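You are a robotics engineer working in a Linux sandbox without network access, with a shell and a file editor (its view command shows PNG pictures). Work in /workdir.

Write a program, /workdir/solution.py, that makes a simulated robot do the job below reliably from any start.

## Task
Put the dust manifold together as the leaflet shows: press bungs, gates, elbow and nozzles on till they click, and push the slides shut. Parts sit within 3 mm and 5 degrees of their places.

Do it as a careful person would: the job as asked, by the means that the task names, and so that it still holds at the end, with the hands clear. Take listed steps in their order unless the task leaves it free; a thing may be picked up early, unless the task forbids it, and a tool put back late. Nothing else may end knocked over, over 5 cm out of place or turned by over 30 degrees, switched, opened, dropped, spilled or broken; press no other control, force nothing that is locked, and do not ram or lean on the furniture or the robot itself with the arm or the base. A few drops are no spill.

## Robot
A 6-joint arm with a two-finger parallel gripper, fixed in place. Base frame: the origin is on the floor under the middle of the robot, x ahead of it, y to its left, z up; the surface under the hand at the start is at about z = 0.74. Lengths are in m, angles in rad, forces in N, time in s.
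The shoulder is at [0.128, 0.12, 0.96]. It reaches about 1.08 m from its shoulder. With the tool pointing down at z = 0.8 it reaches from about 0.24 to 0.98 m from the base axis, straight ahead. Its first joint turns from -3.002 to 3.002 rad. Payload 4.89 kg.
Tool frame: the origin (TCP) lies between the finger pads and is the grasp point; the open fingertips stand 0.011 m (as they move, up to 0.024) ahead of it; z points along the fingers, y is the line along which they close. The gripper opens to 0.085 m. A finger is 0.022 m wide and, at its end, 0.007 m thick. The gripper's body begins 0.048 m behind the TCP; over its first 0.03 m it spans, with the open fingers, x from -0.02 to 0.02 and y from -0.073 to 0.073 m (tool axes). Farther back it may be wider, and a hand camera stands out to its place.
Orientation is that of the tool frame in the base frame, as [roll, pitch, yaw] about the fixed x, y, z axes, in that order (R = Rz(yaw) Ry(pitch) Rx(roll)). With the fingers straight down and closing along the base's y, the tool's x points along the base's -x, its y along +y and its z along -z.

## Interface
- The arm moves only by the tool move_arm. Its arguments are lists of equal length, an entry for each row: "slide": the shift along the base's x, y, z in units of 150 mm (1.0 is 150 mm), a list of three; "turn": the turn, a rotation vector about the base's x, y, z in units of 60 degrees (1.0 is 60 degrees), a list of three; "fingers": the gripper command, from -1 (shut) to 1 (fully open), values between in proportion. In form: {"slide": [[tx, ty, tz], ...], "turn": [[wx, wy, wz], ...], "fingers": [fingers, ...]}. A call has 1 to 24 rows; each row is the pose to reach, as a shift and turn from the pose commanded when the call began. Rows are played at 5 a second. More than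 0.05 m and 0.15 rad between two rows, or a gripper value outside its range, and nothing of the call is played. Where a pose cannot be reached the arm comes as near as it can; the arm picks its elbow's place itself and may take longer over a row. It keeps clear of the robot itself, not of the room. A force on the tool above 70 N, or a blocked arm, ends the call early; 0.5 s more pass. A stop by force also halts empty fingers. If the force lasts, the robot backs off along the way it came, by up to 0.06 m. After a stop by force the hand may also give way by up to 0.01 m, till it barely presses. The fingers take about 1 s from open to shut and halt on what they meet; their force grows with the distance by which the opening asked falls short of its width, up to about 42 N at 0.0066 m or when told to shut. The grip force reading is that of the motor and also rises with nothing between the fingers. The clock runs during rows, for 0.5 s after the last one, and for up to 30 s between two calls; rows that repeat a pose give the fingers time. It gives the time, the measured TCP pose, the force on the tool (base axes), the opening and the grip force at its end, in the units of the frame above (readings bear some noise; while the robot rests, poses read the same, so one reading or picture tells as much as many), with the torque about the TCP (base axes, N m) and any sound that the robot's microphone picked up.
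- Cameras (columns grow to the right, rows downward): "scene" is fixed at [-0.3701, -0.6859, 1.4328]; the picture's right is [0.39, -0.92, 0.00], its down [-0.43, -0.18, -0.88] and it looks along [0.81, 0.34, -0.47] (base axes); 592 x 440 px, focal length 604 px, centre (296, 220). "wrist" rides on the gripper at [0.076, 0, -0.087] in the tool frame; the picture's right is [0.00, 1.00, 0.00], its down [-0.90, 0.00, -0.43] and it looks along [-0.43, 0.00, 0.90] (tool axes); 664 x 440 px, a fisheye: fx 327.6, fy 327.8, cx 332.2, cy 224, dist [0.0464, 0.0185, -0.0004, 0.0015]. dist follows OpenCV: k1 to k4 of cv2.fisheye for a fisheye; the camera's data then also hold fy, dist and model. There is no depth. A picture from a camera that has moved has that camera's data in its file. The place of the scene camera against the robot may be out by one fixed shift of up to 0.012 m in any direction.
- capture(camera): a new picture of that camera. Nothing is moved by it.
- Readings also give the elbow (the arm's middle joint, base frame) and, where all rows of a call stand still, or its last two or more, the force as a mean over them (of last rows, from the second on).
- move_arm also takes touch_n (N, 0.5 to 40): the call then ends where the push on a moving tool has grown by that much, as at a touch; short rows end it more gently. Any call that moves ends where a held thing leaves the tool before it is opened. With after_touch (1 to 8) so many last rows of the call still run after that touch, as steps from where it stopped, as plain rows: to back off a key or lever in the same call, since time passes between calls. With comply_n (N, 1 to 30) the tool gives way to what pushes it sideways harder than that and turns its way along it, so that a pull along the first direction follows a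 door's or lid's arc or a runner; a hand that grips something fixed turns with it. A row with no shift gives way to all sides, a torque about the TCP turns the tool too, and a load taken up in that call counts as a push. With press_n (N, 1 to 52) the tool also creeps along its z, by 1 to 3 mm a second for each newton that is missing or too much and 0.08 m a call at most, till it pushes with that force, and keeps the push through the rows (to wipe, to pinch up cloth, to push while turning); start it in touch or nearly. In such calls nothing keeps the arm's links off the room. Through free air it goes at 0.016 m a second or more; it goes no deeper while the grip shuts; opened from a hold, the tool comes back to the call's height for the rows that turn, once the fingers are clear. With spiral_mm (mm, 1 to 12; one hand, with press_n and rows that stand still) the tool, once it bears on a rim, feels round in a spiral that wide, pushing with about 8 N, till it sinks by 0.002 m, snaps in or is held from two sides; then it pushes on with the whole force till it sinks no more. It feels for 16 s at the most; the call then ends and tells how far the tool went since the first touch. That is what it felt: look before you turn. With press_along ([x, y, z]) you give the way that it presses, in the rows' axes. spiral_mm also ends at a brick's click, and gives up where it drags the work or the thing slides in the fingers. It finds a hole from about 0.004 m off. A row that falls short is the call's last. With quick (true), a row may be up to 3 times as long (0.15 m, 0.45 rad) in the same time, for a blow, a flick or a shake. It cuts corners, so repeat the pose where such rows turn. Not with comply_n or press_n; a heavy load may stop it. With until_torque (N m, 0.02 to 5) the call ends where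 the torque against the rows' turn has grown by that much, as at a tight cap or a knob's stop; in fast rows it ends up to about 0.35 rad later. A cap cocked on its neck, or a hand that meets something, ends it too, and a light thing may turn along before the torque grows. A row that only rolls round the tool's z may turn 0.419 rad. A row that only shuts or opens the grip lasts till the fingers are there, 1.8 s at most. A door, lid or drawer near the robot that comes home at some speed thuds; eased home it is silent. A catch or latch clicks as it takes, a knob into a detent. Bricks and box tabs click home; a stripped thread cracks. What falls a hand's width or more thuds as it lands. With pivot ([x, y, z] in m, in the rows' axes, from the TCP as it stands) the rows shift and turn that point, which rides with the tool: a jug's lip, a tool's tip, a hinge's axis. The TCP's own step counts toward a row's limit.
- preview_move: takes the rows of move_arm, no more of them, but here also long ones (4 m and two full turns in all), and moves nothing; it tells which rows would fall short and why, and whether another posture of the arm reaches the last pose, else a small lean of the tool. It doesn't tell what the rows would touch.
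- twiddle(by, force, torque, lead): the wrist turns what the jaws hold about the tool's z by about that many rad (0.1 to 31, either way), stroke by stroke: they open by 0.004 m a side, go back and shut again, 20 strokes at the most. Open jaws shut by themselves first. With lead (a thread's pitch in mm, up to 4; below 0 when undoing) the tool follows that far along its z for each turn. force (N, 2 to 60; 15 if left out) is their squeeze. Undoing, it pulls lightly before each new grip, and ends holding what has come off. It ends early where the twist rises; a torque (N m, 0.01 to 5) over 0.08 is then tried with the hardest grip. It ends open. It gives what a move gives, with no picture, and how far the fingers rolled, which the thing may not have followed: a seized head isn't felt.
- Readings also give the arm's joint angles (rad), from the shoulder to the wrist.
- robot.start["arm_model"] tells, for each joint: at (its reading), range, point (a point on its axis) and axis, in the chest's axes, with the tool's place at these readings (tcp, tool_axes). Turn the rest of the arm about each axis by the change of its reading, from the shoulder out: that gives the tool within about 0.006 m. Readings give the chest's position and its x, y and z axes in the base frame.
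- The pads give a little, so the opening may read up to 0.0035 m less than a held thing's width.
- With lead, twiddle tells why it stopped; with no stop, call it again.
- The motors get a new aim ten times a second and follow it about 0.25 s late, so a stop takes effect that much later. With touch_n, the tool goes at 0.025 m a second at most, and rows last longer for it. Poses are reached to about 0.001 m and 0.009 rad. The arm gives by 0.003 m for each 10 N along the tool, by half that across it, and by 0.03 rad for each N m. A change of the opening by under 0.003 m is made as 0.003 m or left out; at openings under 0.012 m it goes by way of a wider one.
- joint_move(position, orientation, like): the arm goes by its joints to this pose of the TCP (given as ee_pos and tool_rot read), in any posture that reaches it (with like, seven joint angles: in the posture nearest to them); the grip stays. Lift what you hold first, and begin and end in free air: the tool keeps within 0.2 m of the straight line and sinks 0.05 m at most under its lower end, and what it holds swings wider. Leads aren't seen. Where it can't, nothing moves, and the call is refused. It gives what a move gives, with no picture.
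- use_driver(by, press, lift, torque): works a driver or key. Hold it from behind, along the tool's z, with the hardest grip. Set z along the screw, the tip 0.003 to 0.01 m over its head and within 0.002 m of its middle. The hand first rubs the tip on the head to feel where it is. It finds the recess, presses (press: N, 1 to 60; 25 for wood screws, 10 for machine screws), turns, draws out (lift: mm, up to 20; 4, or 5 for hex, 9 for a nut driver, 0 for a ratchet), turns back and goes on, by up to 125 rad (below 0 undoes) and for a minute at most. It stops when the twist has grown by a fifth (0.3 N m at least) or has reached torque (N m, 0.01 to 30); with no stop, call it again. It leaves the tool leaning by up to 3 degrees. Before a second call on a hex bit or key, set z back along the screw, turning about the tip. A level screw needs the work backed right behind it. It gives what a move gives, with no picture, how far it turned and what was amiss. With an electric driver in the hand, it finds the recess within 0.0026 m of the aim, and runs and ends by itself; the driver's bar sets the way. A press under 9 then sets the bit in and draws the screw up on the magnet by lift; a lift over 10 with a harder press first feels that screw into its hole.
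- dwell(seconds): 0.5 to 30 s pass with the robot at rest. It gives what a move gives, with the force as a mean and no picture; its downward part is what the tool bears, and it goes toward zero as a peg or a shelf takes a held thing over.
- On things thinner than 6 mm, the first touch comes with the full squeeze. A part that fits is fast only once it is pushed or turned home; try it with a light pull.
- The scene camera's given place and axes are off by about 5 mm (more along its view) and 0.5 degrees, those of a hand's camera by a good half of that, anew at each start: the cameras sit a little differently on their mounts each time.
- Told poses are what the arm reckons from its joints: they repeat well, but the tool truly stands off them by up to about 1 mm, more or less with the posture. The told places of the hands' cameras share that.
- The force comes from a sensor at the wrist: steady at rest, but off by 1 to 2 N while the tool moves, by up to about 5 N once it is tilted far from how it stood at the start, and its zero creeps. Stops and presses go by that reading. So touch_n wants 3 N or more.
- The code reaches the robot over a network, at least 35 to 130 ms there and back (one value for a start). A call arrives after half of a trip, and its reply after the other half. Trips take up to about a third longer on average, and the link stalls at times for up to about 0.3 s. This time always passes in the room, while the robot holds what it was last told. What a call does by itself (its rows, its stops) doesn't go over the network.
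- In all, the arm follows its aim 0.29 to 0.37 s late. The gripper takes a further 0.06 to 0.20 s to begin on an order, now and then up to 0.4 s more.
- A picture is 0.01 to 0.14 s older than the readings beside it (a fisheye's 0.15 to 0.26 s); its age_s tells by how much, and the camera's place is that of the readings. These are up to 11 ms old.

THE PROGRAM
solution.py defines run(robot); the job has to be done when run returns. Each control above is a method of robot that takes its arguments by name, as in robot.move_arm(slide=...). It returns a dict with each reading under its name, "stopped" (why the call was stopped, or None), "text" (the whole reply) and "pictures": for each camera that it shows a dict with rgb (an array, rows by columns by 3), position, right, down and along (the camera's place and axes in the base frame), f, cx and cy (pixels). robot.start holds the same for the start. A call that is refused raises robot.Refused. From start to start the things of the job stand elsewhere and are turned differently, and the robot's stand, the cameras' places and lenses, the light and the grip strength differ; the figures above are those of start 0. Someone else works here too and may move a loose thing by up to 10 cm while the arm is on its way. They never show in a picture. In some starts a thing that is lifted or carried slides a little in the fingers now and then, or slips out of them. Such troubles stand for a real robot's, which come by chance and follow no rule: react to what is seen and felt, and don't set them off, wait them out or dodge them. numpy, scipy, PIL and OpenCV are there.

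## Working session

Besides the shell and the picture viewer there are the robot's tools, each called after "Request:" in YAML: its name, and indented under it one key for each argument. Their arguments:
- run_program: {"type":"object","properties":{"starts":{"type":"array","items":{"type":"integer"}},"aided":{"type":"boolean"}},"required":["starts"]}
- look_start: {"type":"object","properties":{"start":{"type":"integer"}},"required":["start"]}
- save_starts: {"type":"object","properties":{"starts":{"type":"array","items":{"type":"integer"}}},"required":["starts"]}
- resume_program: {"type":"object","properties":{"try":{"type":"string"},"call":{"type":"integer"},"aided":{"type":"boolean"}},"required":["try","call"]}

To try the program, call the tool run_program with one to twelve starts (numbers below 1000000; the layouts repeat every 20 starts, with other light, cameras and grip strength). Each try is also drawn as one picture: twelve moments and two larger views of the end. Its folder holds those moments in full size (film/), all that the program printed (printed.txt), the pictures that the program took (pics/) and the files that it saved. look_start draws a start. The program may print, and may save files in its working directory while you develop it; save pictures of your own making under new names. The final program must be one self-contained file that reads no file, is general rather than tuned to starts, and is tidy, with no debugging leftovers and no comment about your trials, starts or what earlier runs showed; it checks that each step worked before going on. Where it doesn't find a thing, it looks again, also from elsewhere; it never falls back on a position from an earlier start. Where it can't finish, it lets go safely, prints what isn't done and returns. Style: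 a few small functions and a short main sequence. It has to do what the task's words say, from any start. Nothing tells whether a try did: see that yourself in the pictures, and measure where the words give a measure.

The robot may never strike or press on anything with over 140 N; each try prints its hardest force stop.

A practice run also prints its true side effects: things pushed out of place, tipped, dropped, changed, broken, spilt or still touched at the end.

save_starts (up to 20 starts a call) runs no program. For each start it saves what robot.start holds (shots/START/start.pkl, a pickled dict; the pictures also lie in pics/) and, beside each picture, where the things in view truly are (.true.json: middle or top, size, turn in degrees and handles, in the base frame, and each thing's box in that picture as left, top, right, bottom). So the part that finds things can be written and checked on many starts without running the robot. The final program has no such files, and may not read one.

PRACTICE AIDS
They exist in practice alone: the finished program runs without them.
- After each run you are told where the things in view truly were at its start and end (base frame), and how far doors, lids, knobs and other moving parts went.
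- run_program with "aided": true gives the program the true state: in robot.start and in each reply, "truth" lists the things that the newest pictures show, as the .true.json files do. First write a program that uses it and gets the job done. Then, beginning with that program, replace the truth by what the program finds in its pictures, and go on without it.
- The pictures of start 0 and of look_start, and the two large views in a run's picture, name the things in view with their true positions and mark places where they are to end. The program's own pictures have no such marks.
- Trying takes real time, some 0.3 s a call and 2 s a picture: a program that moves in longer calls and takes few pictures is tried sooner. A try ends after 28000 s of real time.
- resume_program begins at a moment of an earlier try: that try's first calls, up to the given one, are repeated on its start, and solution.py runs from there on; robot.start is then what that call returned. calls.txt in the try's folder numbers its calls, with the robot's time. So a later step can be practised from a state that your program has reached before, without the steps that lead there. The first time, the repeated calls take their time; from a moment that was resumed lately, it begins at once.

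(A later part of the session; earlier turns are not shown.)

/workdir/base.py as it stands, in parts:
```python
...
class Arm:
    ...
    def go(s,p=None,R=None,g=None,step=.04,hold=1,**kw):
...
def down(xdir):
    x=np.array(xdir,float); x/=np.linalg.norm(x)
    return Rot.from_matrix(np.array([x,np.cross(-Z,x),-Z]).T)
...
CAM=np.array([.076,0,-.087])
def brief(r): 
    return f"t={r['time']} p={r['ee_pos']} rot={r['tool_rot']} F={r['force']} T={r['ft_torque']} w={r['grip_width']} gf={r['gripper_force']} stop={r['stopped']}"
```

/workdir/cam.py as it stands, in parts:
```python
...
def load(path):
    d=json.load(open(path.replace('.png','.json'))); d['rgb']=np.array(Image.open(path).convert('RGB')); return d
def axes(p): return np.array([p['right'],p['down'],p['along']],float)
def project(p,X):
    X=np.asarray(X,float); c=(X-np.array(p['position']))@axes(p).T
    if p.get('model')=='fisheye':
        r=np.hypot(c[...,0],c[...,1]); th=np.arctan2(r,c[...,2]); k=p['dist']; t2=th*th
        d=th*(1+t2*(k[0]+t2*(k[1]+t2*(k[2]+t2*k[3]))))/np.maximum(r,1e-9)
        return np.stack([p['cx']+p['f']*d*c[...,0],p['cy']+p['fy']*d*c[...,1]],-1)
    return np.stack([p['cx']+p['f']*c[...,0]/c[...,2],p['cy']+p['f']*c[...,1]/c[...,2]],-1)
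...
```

View /workdir/v/a.png

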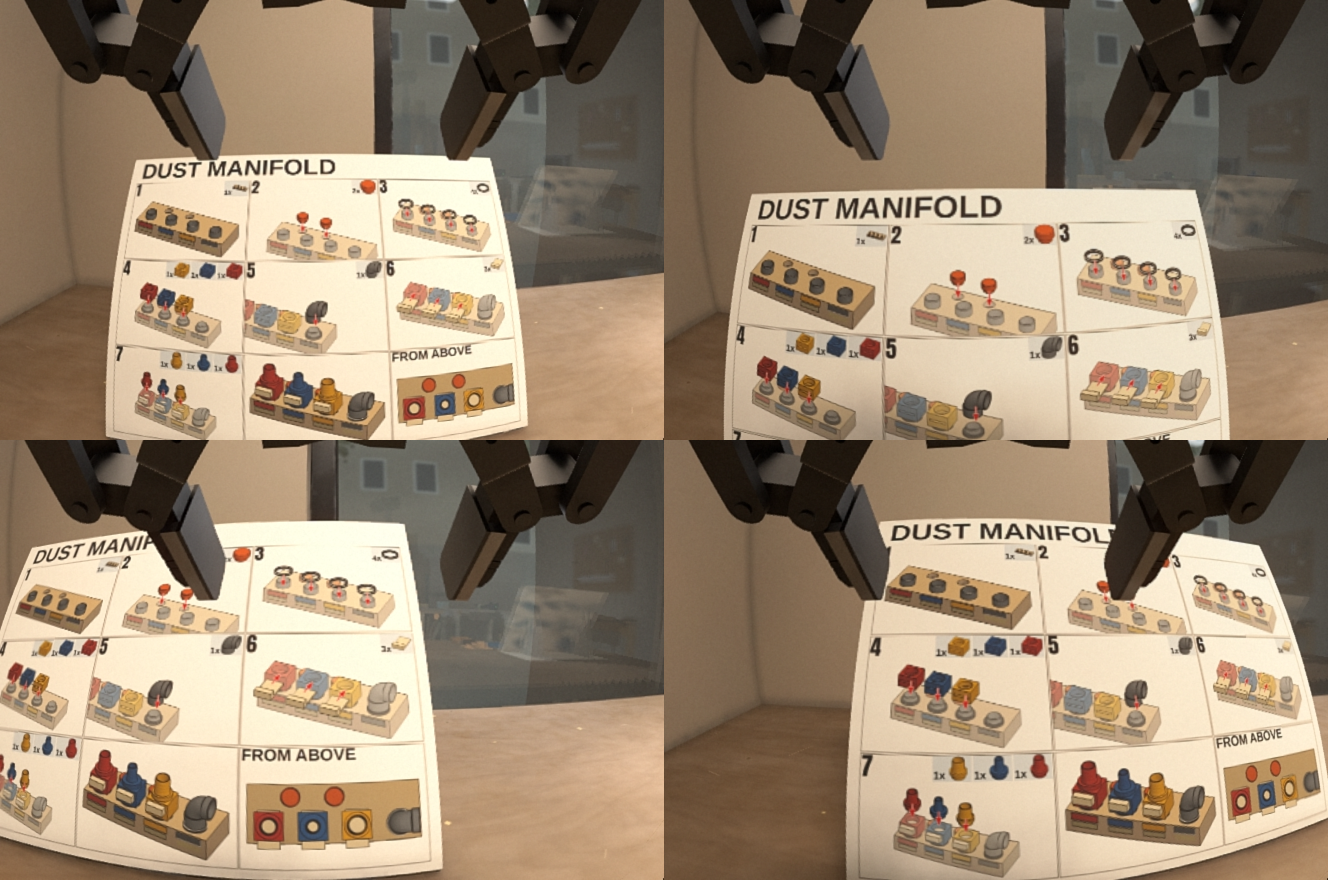

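```bash
cd /workdir; python3 - <<'E'
from cam import *
a=Image.open('runs/003_start0/pics/013_wrist.png').rotate(180).crop((80,190,440,430)).resize((1440,960),Image.LANCZOS); a.save('v/a.png')
W=Image.new('RGB',(664*2,440*2))
for i,f in enumerate(['021','023','026']): W.paste(Image.open(f'runs/003_start0/pics/{f}_wrist.png').rotate(180),((i%2)*664,(i//2)*440))
W.paste(Image.open('runs/003_start0/pics/017_wrist.png').rotate(180).crop((190,190,522,410)).resize((664,440),Image.LANCZOS),(664,440))
W.save('v/b.png')
E
```

```text
(no output)
```

View /workdir/v/a.png

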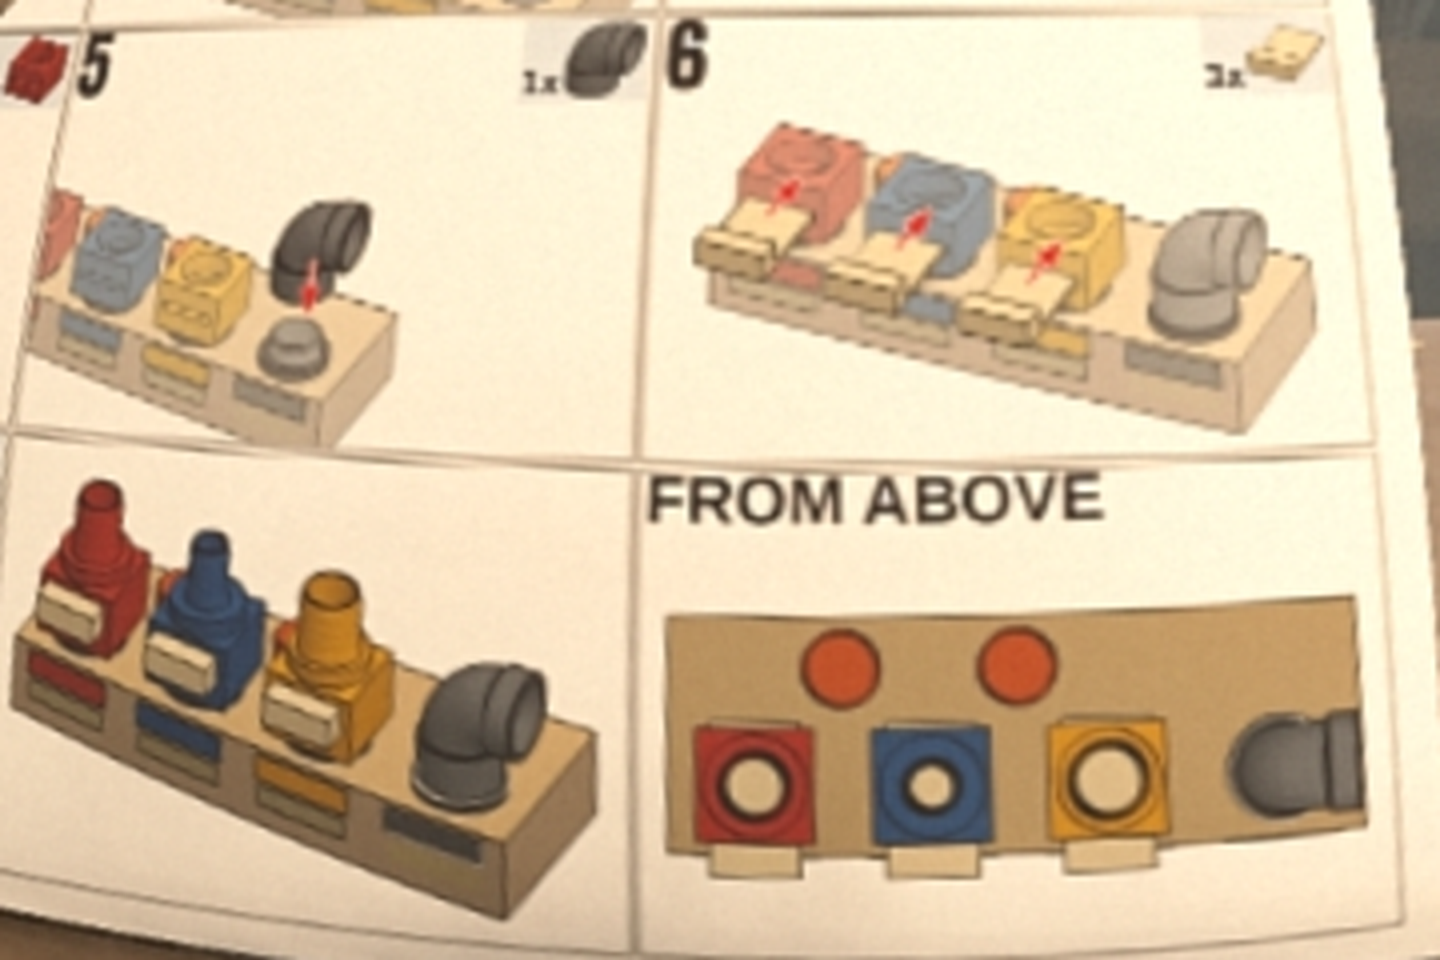

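View /workdir/v/b.png

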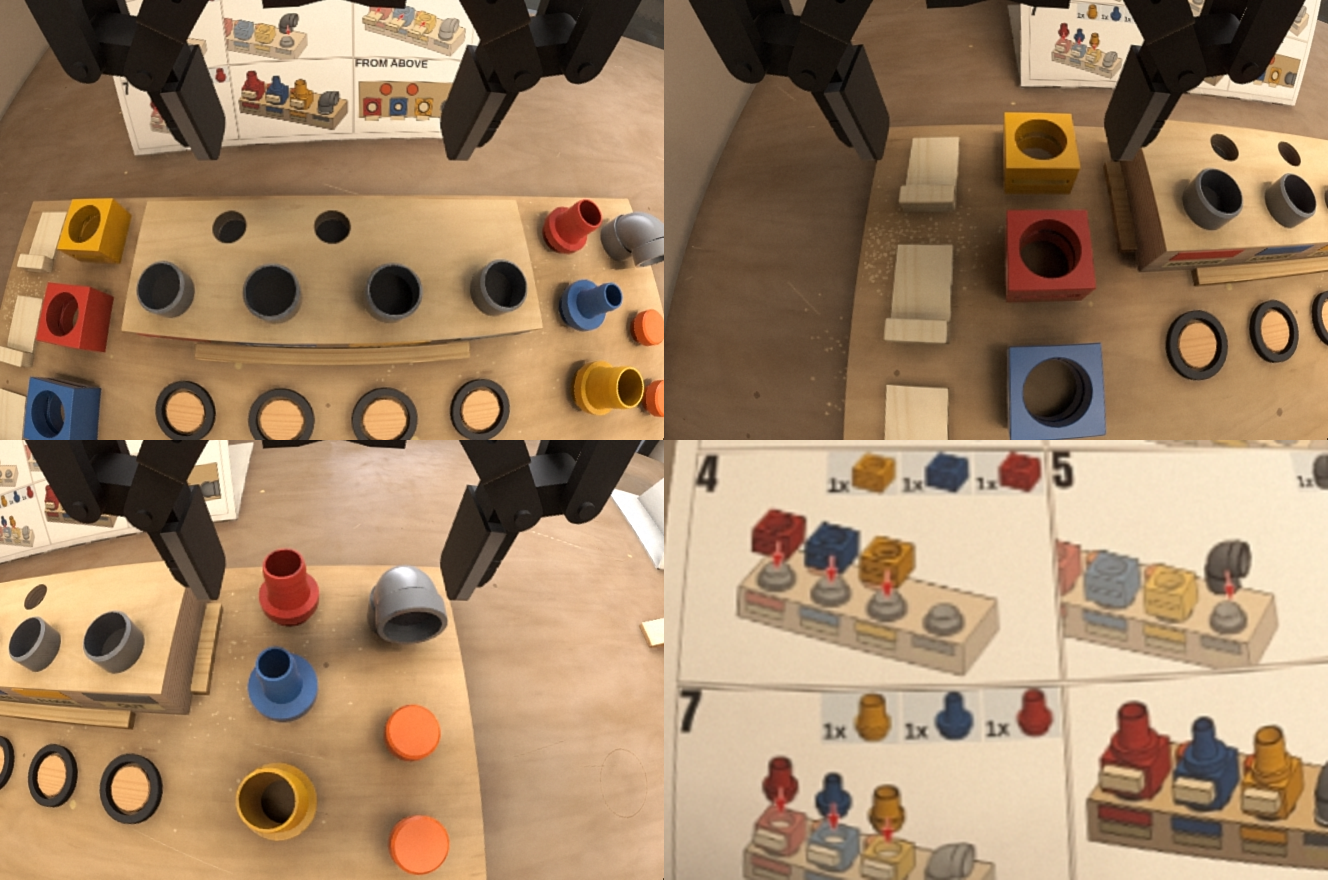

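```bash
cd /workdir; cat base.py > solution.py; cat >> solution.py <<'E'
def run(robot):
    a=Arm(robot); O=np.array([.6293,-.2478,0])
    K=lambda u,v,z:O+u*U+v*V+z*Z
    R0=down(-V)
    def view(t,yaw,tilt,dist,off=0.):
        R=Rot.from_rotvec(Z*np.radians(yaw))*Rot.from_rotvec(U*np.radians(tilt))*R0
        an=np.radians(25.5-12); d=R.apply([-np.sin(an),0,np.cos(an)])
        p=K(*t)-d*dist-R.apply(CAM)
        r=a.go(p,R,hold=3); robot.capture(camera='wrist'); print(t,yaw,tilt,brief(r)[:90])
    a.go(K(0,0,1.05),R0)
    M=(0,.12,.81)
    for yaw in (0,-60,-120,60,120,170): view(M,yaw,0,.22)
    view(M,0,0,.3); view(M,0,25,.22); view(M,0,-30,.22); view((0,.08,.80),0,-55,.26)
    view((-.084,.12,.81),0,0,.16); view((.084,.12,.81),0,0,.16)
    view((-.084,0,.76),0,0,.19)
    a.go(a.p+.05*Z)
    view((-.245,-.02,.78),0,-62,.19)
    view((-.335,-.057,.77),0,-55,.19)
    view((-.3,-.04,.78),0,0,.19)
    view((-.3,.1,.78),0,0,.2)
    view((-.335,.048,.77),60,-50,.22)
    view((-.335,-.057,.77),80,-55,.2)
    a.go(K(0,0,1.0),R0)
    view((.29,-.015,.78),0,-62,.21)
    a.go(a.p+.1*Z)
    view((.29,.015,.78),0,0,.2)
    view((.29,.14,.79),0,0,.2)
    view((.335,.14,.795),-90,-62,.2) if False else None
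    view((.335,.14,.795),90,-60,.2)
    view((.335,.0,.78),90,-60,.2)
    a.go(a.p+.15*Z)
    a.go(K(0,0,1.0),R0)
E
python3 - <<'E'
exec(open('/workdir/base.py').read())
R0=down(-V)
for t,yaw,tilt,dist in [((-.245,-.02,.78),0,-62,.19),((-.335,-.057,.77),0,-55,.19),((-.335,.048,.77),60,-50,.22),((-.335,.048,.77),-60,-50,.22),((.335,.14,.795),90,-60,.2),((0,.12,.81),0,25,.22),((0,.12,.81),170,0,.22),((0,.12,.81),0,0,.16)]:
    R=Rot.from_rotvec(Z*np.radians(yaw))*Rot.from_rotvec(U*np.radians(tilt))*R0
    an=np.radians(25.5-12); d=R.apply([-np.sin(an),0,np.cos(an)])
    c=t[0]*U+t[1]*V+t[2]*Z-d*dist; p=c-R.apply(CAM)
    B=np.array([U,V,Z]); print(t,yaw,tilt,'cam',(B@c).round(3),'tcp',(B@p).round(3),'z',(B@R.apply(Z)).round(2))
E
```

```text
(-0.245, -0.02, 0.78) 0 -62 cam [-0.245  0.122  0.906] tcp [-0.245  0.081  0.798] z [ 0.   -0.88 -0.47]
(-0.335, -0.057, 0.77) 0 -55 cam [-0.335  0.069  0.912] tcp [-0.335  0.041  0.8  ] z [-0.   -0.82 -0.57]
(-0.335, 0.048, 0.77) 60 -50 cam [-0.448  0.113  0.947] tcp [-0.433  0.105  0.833] z [ 0.66 -0.38 -0.64]
(-0.335, 0.048, 0.77) -60 -50 cam [-0.222  0.113  0.947] tcp [-0.237  0.105  0.833] z [-0.66 -0.38 -0.64]
(0.335, 0.14, 0.795) 90 -60 cam [0.19  0.14  0.933] tcp [0.227 0.14  0.823] z [ 0.87 -0.   -0.5 ]
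(0, 0.12, 0.81) 0 25 cam [-0.    -0.017  0.982] tcp [0.    0.089 0.935] z [ 0.    0.42 -0.91]
(0, 0.12, 0.81) 170 0 cam [0.009 0.171 1.024] tcp [-0.004  0.096  0.937] z [ 0.  0. -1.]
(0, 0.12, 0.81) 0 0 cam [0.    0.083 0.966] tcp [0.    0.159 0.879] z [ 0.  0. -1.]
```

```bash
cd /workdir; cat base.py > solution.py; cat >> solution.py <<'E'
def run(robot):
    a=Arm(robot); O=np.array([.6293,-.2478,0])
    K=lambda u,v,z:O+u*U+v*V+z*Z
    R0=down(-V)
    def view(t,yaw,tilt,dist,off=0.):
        R=Rot.from_rotvec(Z*np.radians(yaw))*Rot.from_rotvec(U*np.radians(tilt))*R0
        an=np.radians(25.5-12); d=R.apply([-np.sin(an),0,np.cos(an)])
        p=K(*t)-d*dist-R.apply(CAM)
        B=np.array([U,V,Z]); print(t,yaw,tilt,'cam',(B@(K(*t)-d*dist-O)).round(3),'tcp',(B@(p-O)).round(3))
        if robot is None: return
        r=a.go(p,R,hold=3); robot.capture(camera='wrist'); print('   ',np.round(a.p-r['ee_pos'],4),r['stopped'])
    a.go(K(0,0,1.05),R0)
    M=(0,.12,.81)
    for yaw in (0,-60,-120,60,120,170): view(M,yaw,0,.22)
    view(M,0,0,.3); view(M,0,25,.22); view(M,0,-25,.24); view((0,.08,.80),0,55,.24)
    view((-.084,.12,.81),0,0,.16); view((.084,.12,.81),0,0,.16)
    view((-.084,0,.76),0,0,.19)
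    a.go(a.p+.05*Z)
    view((-.245,-.02,.78),0,55,.19)
    view((-.335,-.057,.77),0,50,.19)
    view((-.3,-.04,.78),0,0,.19)
    view((-.3,.1,.78),0,0,.2)
    view((-.335,.048,.77),-60,45,.22)
    a.go(K(0,0,1.0),R0)
    view((.29,-.015,.78),0,57,.21)
    a.go(a.p+.1*Z)
    view((.29,.015,.78),0,0,.2)
    view((.29,.14,.79),0,0,.2)
    view((.335,.14,.795),90,55,.21)
    view((.335,.0,.78),90,55,.21)
    a.go(a.p+.15*Z)
    a.go(K(0,0,1.0),R0)
E
python3 - <<'E'
s=open('/workdir/solution.py').read().replace('a=Arm(robot);','a=A();')
class A:
    p=0
    def go(s,*a,**k): pass
exec(s); run(None)
E
```

```text
(0, 0.12, 0.81) 0 0 cam [-0.     0.069  1.024] tcp [-0.     0.145  0.937]
(0, 0.12, 0.81) -60 0 cam [-0.044  0.094  1.024] tcp [0.021 0.132 0.937]
(0, 0.12, 0.81) -120 0 cam [-0.044  0.146  1.024] tcp [0.021 0.108 0.937]
(0, 0.12, 0.81) 60 0 cam [0.044 0.094 1.024] tcp [-0.021  0.132  0.937]
(0, 0.12, 0.81) 120 0 cam [0.044 0.146 1.024] tcp [-0.021  0.108  0.937]
(0, 0.12, 0.81) 170 0 cam [0.009 0.171 1.024] tcp [-0.004  0.096  0.937]
(0, 0.12, 0.81) 0 0 cam [0.    0.05  1.102] tcp [0.    0.126 1.015]
(0, 0.12, 0.81) 0 25 cam [-0.    -0.017  0.982] tcp [-0.     0.089  0.935]
(0, 0.12, 0.81) 0 -25 cam [-0.     0.168  1.045] tcp [0.    0.2   0.934]
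(0, 0.08, 0.8) 0 55 cam [-0.    -0.143  0.888] tcp [-0.    -0.028  0.9  ]
(-0.084, 0.12, 0.81) 0 0 cam [-0.084  0.083  0.966] tcp [-0.084  0.159  0.879]
(0.084, 0.12, 0.81) 0 0 cam [0.084 0.083 0.966] tcp [0.084 0.159 0.879]
(-0.084, 0, 0.76) 0 0 cam [-0.084 -0.044  0.945] tcp [-0.084  0.032  0.858]
(-0.245, -0.02, 0.78) 0 55 cam [-0.245 -0.197  0.85 ] tcp [-0.245 -0.082  0.862]
(-0.335, -0.057, 0.77) 0 50 cam [-0.335 -0.227  0.855] tcp [-0.335 -0.112  0.857]
(-0.3, -0.04, 0.78) 0 0 cam [-0.3   -0.084  0.965] tcp [-0.3   -0.008  0.878]
(-0.3, 0.1, 0.78) 0 0 cam [-0.3    0.053  0.974] tcp [-0.3    0.129  0.887]
(-0.335, 0.048, 0.77) -60 45 cam [-0.497 -0.046  0.885] tcp [-0.398  0.012  0.877]
(0.29, -0.015, 0.78) 0 57 cam [ 0.29  -0.213  0.85 ] tcp [ 0.29  -0.099  0.866]
(0.29, 0.015, 0.78) 0 0 cam [ 0.29  -0.032  0.974] tcp [0.29  0.044 0.887]
(0.29, 0.14, 0.79) 0 0 cam [0.29  0.093 0.984] tcp [0.29  0.169 0.897]
(0.335, 0.14, 0.795) 90 55 cam [0.53  0.14  0.872] tcp [0.416 0.14  0.884]
(0.335, 0.0, 0.78) 90 55 cam [ 0.53  -0.     0.857] tcp [ 0.416 -0.     0.869]
```

```bash
cd /workdir; sed -i '/view((-.335,.048,.77),-60,45,.22)/d' solution.py; sed -i 's/^    view((-.3,.1,.78),0,0,.2)$/    view((-.3,.1,.78),0,0,.2)\n    view((-.335,-.057,.77),65,45,.2)\n    a.go(a.p+.08*Z)/' solution.py; tail -22 solution.py
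```

```text
    a.go(K(0,0,1.05),R0)
    M=(0,.12,.81)
    for yaw in (0,-60,-120,60,120,170): view(M,yaw,0,.22)
    view(M,0,0,.3); view(M,0,25,.22); view(M,0,-25,.24); view((0,.08,.80),0,55,.24)
    view((-.084,.12,.81),0,0,.16); view((.084,.12,.81),0,0,.16)
    view((-.084,0,.76),0,0,.19)
    a.go(a.p+.05*Z)
    view((-.245,-.02,.78),0,55,.19)
    view((-.335,-.057,.77),0,50,.19)
    view((-.3,-.04,.78),0,0,.19)
    view((-.3,.1,.78),0,0,.2)
    view((-.335,-.057,.77),65,45,.2)
    a.go(a.p+.08*Z)
    a.go(K(0,0,1.0),R0)
    view((.29,-.015,.78),0,57,.21)
    a.go(a.p+.1*Z)
    view((.29,.015,.78),0,0,.2)
    view((.29,.14,.79),0,0,.2)
    view((.335,.14,.795),90,55,.21)
    view((.335,.0,.78),90,55,.21)
    a.go(a.p+.15*Z)
    a.go(K(0,0,1.0),R0)
```

Request:
run_program:
  starts: [0]

```text
start 0: the program ran to its end; ended at 90 s after 55 calls; force stops 0; side effects: none; picture: runs/004_start0/film.png
truly, at the start (base frame, m): sealing ring middle [0.718, -0.159, 0.763], turned -135.0 degrees; sealing ring middle [0.659, -0.218, 0.763], turned -135.0 degrees; sealing ring middle [0.6, -0.277, 0.763], turned -135.0 degrees; sealing ring middle [0.54, -0.337, 0.763], turned -135.0 degrees; gate slide middle [0.975, -0.119, 0.768], turned -135.0 degrees; gate slide middle [0.9, -0.045, 0.768], turned -135.0 degrees; gate slide middle [0.826, 0.029, 0.768], turned -135.0 degrees; red gate middle [0.852, -0.124, 0.779], turned -135.0 degrees; red hose nozzle middle [0.569, -0.534, 0.789], turned -135.0 degrees; blue gate middle [0.788, -0.06, 0.779], turned -135.0 degrees; blue hose nozzle middle [0.513, -0.477, 0.789], turned -135.0 degrees; yellow gate middle [0.916, -0.188, 0.779], turned -135.0 degrees; yellow hose nozzle middle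 [0.456, -0.421, 0.789], turned -135.0 degrees; pipe elbow middle [0.493, -0.585, 0.797], turned 135.0 degrees; bung middle [0.424, -0.516, 0.772], turned -135.0 degrees; bung middle [0.371, -0.463, 0.772], turned -135.0 degrees
truly, at the end (base frame, m): sealing ring middle [0.718, -0.159, 0.763], turned -135.0 degrees; sealing ring middle [0.659, -0.218, 0.763], turned -135.0 degrees; sealing ring middle [0.6, -0.277, 0.763], turned -135.0 degrees; sealing ring middle [0.54, -0.337, 0.763], turned -135.0 degrees; gate slide middle [0.975, -0.119, 0.768], turned -135.0 degrees; gate slide middle [0.9, -0.045, 0.768], turned -135.0 degrees; gate slide middle [0.826, 0.029, 0.768], turned -135.0 degrees; red gate middle [0.852, -0.124, 0.779], turned -135.0 degrees; red hose nozzle middle [0.569, -0.534, 0.789], turned -135.0 degrees; blue gate middle [0.788, -0.06, 0.779], turned -135.0 degrees; blue hose nozzle middle [0.513, -0.477, 0.789], turned -135.0 degrees; yellow gate middle [0.916, -0.188, 0.779], turned -135.0 degrees; yellow hose nozzle middle [0.456, -0.421, 0.789], turned -135.0 degrees; pipe elbow middle [0.493, -0.585, 0.797], turned 135.0 degrees; bung middle [0.424, -0.516, 0.772], turned -135.0 degrees; bung middle [0.371, -0.463, 0.772], turned -135.0 degrees
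.024] tcp [-0.     0.145  0.937]
    [-0.     -0.0001  0.0002] None
(0, 0.12, 0.81) -60 0 cam [-0.044  0.094  1.024] tcp [0.021 0.132 0.937]
    [-0.0001  0.      0.    ] None
(0, 0.12, 0.81) -120 0 cam [-0.044  0.146  1.024] tcp [0.021 0.108 0.937]
    [-0.      0.0002  0.0001] None
(0, 0.12, 0.81) 60 0 cam [0.044 0.094 1.024] tcp [-0.021  0.132  0.937]
    [-0.     -0.0001  0.    ] None
(0, 0.12, 0.81) 120 0 cam [0.044 0.146 1.024] tcp [-0.021  0.108  0.937]
    [ 0.      0.0001 -0.0004] None
(0, 0.12, 0.81) 170 0 cam [0.009 0.171 1.024] tcp [-0.004  0.096  0.937]
    [ 0.0002 -0.0002  0.0001] None
(0, 0.12, 0.81) 0 0 cam [0.    0.05  1.102] tcp [0.    0.126 1.015]
    [-0.0003  0.0002  0.0003] None
(0, 0.12, 0.81) 0 25 cam [-0.    -0.017  0.982] tcp [-0.     0.089  0.935]
    [ 0.     -0.0001 -0.0002] None
(0, 0.12, 0.81) 0 -25 cam [-0.     0.168  1.045] tcp [0.    0.2   0.934]
    [ 0.0064 -0.0062  0.    ] None
(0, 0.08, 0.8) 0 55 cam [-0.    -0.143  0.888] tcp [-0.    -0.028  0.9  ]
    [ 0.0069 -0.0063  0.    ] None
(-0.084, 0.12, 0.81) 0 0 cam [-0.084  0.083  0.966] tcp [-0.084  0.159  0.879]
    [ 0.0071 -0.0061  0.0002] None
(0.084, 0.12, 0.81) 0 0 cam [0.084 0.083 0.966] tcp [0.084 0.159 0.879]
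    [ 0.007  -0.0067 -0.    ] None
(-0.084, 0, 0.76) 0 0 cam [-0.084 -0.044  0.945] tcp [-0.084  0.032  0.858]
    [ 0.0065 -0.0065  0.0005] None
(-0.245, -0.02, 0.78) 0 55 cam [-0.245 -0.197  0.85 ] tcp [-0.245 -0.082  0.862]
    [ 0.0066 -0.0063 -0.    ] None
(-0.335, -0.057, 0.77) 0 50 cam [-0.335 -0.227  0.855] tcp [-0.335 -0.112  0.857]
    [ 0.0063 -0.0063 -0.0002] None
(-0.3, -0.04, 0.78) 0 0 cam [-0.3   -0.084  0.965] tcp [-0.3   -0.008  0.878]
    [ 0.0073 -0.0064  0.0001] None
(-0.3, 0.1, 0.78) 0 0 cam [-0.3    0.053  0.974] tcp [-0.3    0.129  0.887]
    [ 0.0073 -0.0064  0.0007] None
(-0.335, -0.057, 0.77) 65 45 cam [-0.18  -0.129  0.874] tcp [-0.285 -0.08   0.867]
    [ 0.0062 -0.0065  0.0005] None
(0.29, -0.015, 0.78) 0 57 cam [ 0.29  -0.213  0.85 ] tcp [ 0.29  -0.099  0.866]
    [ 0.0064 -0.0065  0.0001] None
(0.29, 0.015, 0.78) 0 0 cam [ 0.29  -0.032  0.974] tcp [0.29  0.044 0.887]
    [ 0.0064 -0.0064  0.0001] None
(0.29, 0.14, 0.79) 0 0 cam [0.29  0.093 0.984] tcp [0.29  0.169 0.897]
    [ 0.0068 -0.0069  0.0001] None
(0.335, 0.14, 0.795) 90 55 cam [0.53  0.14  0.872] tcp [0.416 0.14  0.884]
    [ 0.0065 -0.0064  0.0001] None
(0.335, 0.0, 0.78) 90 55 cam [ 0.53  -0.     0.857] tcp [ 0.416 -0.     0.869]
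    [ 0.0067 -0.0063  0.0007] None
```

```bash
cd /workdir; python3 - <<'E'
from cam import *
import glob
fs=sorted(glob.glob('runs/004_start0/pics/*wrist.png'))[1:]
print([ (i,f[-13:-10]) for i,f in enumerate(fs)])
W=Image.new('RGB',(1600,1440))
for i,(k,box) in enumerate([(13,(130,170,530,410)),(14,(130,170,530,410)),(17,(130,170,530,410)),(18,(130,170,530,410)),(21,(130,170,530,410)),(9,(130,170,530,410))]):
    W.paste(Image.open(fs[k]).rotate(180).crop(box).resize((800,480),Image.LANCZOS),((i%2)*800,(i//2)*480))
W.save('v/a.png')
E
```

```text
[(0, '003'), (1, '006'), (2, '008'), (3, '012'), (4, '015'), (5, '017'), (6, '021'), (7, '023'), (8, '026'), (9, '028'), (10, '031'), (11, '033'), (12, '036'), (13, '039'), (14, '042'), (15, '044'), (16, '047'), (17, '049'), (18, '055'), (19, '058'), (20, '061'), (21, '063'), (22, '066')]
```

View /workdir/v/a.png

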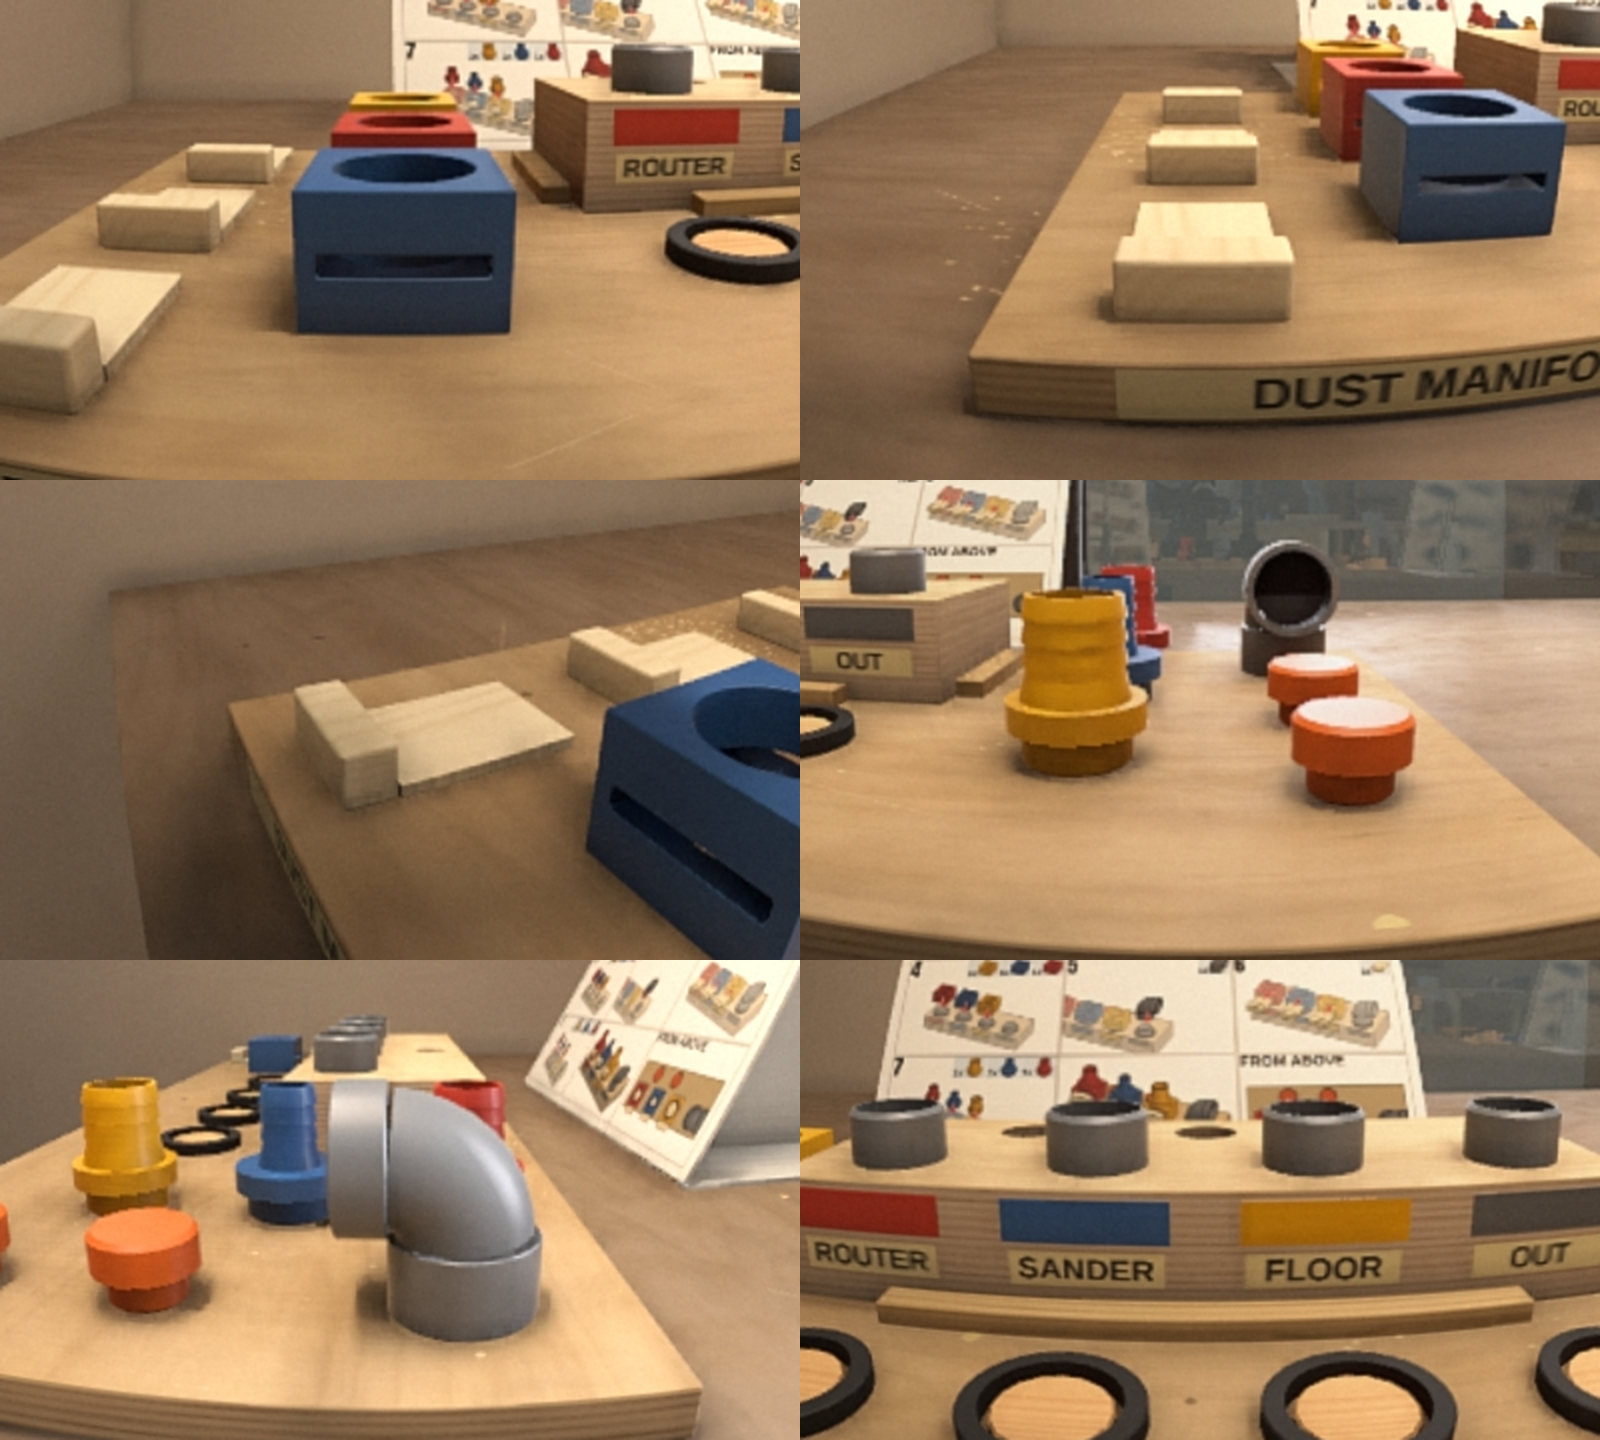

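```bash
cd /workdir; python3 - <<'E'
from cam import *
import glob
fs=sorted(glob.glob('runs/004_start0/pics/*wrist.png'))[1:]
W=Image.new('RGB',(1600,1440))
for i,(k,box) in enumerate([(10,(130,170,530,410)),(12,(130,170,530,410)),(15,(130,170,530,410)),(16,(130,170,530,410)),(19,(130,170,530,410)),(20,(130,170,530,410))]):
    W.paste(Image.open(fs[k]).rotate(180).crop(box).resize((800,480),Image.LANCZOS),((i%2)*800,(i//2)*480))
W.save('v/a.png')
E
```

```text
(no output)
```

View /workdir/v/a.png

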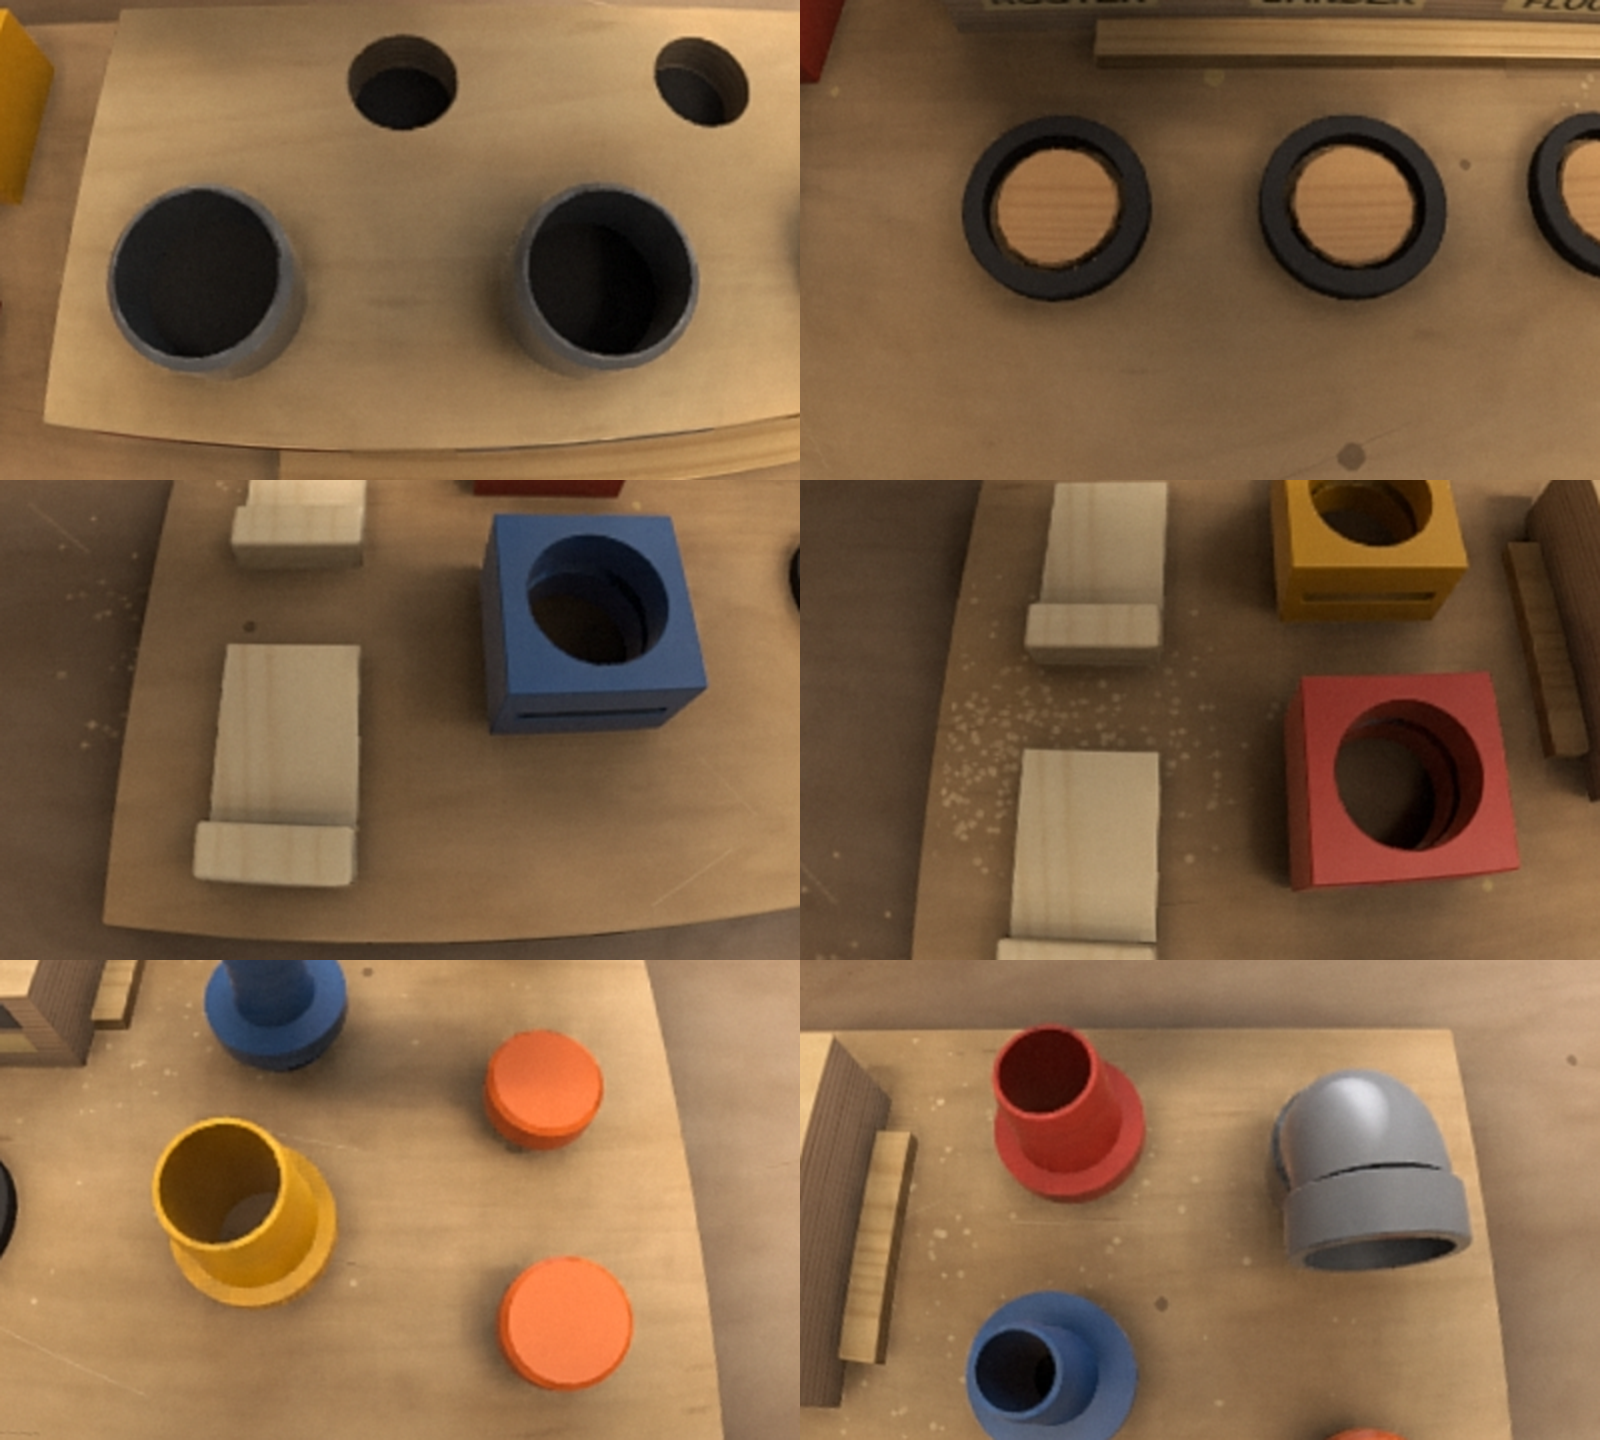

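```bash
cd /workdir; cat > ba.py <<'E'
from cam import *
import glob
from scipy.optimize import least_squares
from scipy.spatial.transform import Rotation as Rot
from scipy.ndimage import map_coordinates
O=np.array([.6293,-.2478,0]); B=np.array([U,V,Z])
def corr(p,c):
    q=dict(p); A=axes(p); u,_,vt=np.linalg.svd(A); A=u@vt
    q['position']=np.array(p['position'])+c[:3]@A
    A=Rot.from_rotvec(c[3:6]).as_matrix().T@A
    q['right'],q['down'],q['along']=A; return q
def circ(c,r,n=48):
    a=np.arange(n)*2*np.pi/n; e=np.stack([np.cos(a),np.sin(a),0*a],1); t=np.stack([-np.sin(a),np.cos(a),0*a],1)
    return np.array(c)+r*e,t
def line(a,b,n=12):
    a=np.array(a,float);b=np.array(b,float); s=(np.arange(n)+1.)/(n+1); t=(b-a)/np.linalg.norm(b-a)
    return a+s[:,None]*(b-a),np.tile(t,(n,1))
def find(p,P,T,reach,pol=0):
    uv=project(p,P); t=project(p,P+T*1e-4)-uv; t/=np.linalg.norm(t,axis=1,keepdims=True); n=np.stack([-t[:,1],t[:,0]],1)
    s=np.arange(-reach-1,reach+1.01,.25)
    if 'f32' not in p: p['f32']=cv2.GaussianBlur(p['rgb'].astype(np.float32),(0,0),.6)
    prof=0
    for k in (-1,0,1):
        xy=(uv[:,None]+s[None,:,None]*n[:,None]+k*t[:,None]).astype(np.float32)
        prof=prof+cv2.remap(p['f32'],xy[...,0],xy[...,1],cv2.INTER_CUBIC)/3
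    g=prof[:,4:]-prof[:,:-4]; s=s[2:-2]
    m=np.linalg.norm(g,axis=2) if pol==0 else pol*g.sum(2)/1.7
    i=m[:,1:-1].argmax(1)+1; r=np.arange(len(i)); a,b,c=m[r,i-1],m[r,i],m[r,i+1]
    off=s[i]+.25*np.clip(.5*(a-c)/np.minimum(a-2*b+c,-1e-6),-1,1)
    ok=(b>4)&(b>=a)&(b>=c)&(uv[:,0]>5)&(uv[:,0]<658)&(uv[:,1]>5)&(uv[:,1]<275)
    return uv+off[:,None]*n,n,ok
def fit(model,x0,pics,reaches,prior=None,show=True):
    x=np.array(x0,float)
    for reach in reaches:
        obs=[]
        for i,p0 in enumerate(pics):
            p,feats=model(x,i)
            obs.append([find(p,P,T,reach,pol) for P,T,pol in feats])
        def res(x,split=False):
            out=[]
            for i in range(len(pics)):
                p,feats=model(x,i); o=[]
                for (P,T,pol),(e,n,ok) in zip(feats,obs[i]): o.append((((project(p,P)-e)*n).sum(1))[ok])
                out.append(np.concatenate(o))
            if split: return out
            if prior is not None: out.append(prior(x))
            return np.concatenate(out)
        r=least_squares(res,x,loss='cauchy',f_scale=max(.3,reach/5),x_scale=1e-3,max_nfev=15); x=r.x
    if show: print('rms',[round(float(np.median(np.abs(o)))*1.48,2) if len(o) else None for o in res(x,True)])
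    return x
def prep(fs):
    ps=[load(f) for f in fs]
    for p in ps: p['f32']=cv2.GaussianBlur(p['rgb'].astype(np.float32),(0,0),.6)
    return ps
def W(PT): return O+PT[0]@B,PT[1]@B
def overlay(p,Ps,box,k=3):
    im=cv2.resize(p['rgb'],None,fx=k,fy=k,interpolation=cv2.INTER_CUBIC)
    for P in Ps:
        for u,v in project(p,P):
            x,y=int((u+.5)*k),int((v+.5)*k)
            if 0<=x<im.shape[1]-1 and 0<=y<im.shape[0]-1: im[y:y+2,x:x+2]=(0,255,0)
    return im[box[1]*k:box[3]*k,box[0]*k:box[2]*k][::-1,::-1]
E
cat > ba1.py <<'E'
from ba import *
fs=sorted(glob.glob('runs/004_start0/pics/*wrist.png'))[1:]
pics=prep([fs[i] for i in (0,1,2,3,4,5,6,7,8,10,11,12)])
def model(x,i):
    p=corr(pics[i],x); u,v,zt,r,hv,hz,hr,h1,h2,pitch,yaw=x[6:17]; F=[]
    R=Rot.from_rotvec([0,0,yaw]).as_matrix()
    def M(PT): return W((PT[0]@R.T+[u,v,0],PT[1]@R.T))
    if i<11:
        for k in (-1.5,-.5,.5,1.5): F.append((*M(circ((k*pitch,0,zt),r)),1))
        for k in (h1,h2): F.append((*M(circ((k,hv,hz),hr)),1))
    if i in (0,6,7,11):
        for k in (-1.5,-.5,.5,1.5): F.append((*W(circ((k*.084+x[17],x[18],x[19]),x[20])),1))
    return p,F
x=[0]*6+[0,.103,.822,.018,.058,.802,.014,-.084,0,.084,0, 0,0,.765,.027]
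x=fit(model,x,pics,[8,6,4,3,2,2])
print((x*1000).round(2)); np.save('cal0.npy',x[:6])
p,F=model(x,0); p2,F2=model(x,9)
Image.fromarray(np.vstack([overlay(p,[f[0] for f in F],(100,0,560,240)),overlay(p2,[f[0] for f in F2],(100,60,560,260))])).save('v/a.png')
E
python3 ba1.py
```

```text
rms [0.25, 0.2, 0.24, 0.25, 0.23, 0.29, 0.36, 0.38, 0.45, 0.34, 0.27, 0.61]
[ 6.8000e-01 -1.5800e+00  5.7000e-01 -1.6100e+00  5.1000e-01  1.2000e-01
 -3.0000e-02  9.5510e+01  8.3279e+02  1.7240e+01  5.6880e+01  8.1049e+02
  1.4440e+01 -8.3880e+01  6.0000e-02  8.3950e+01 -0.0000e+00  4.0000e-02
 -3.8000e-01  7.6618e+02  2.7420e+01]
```

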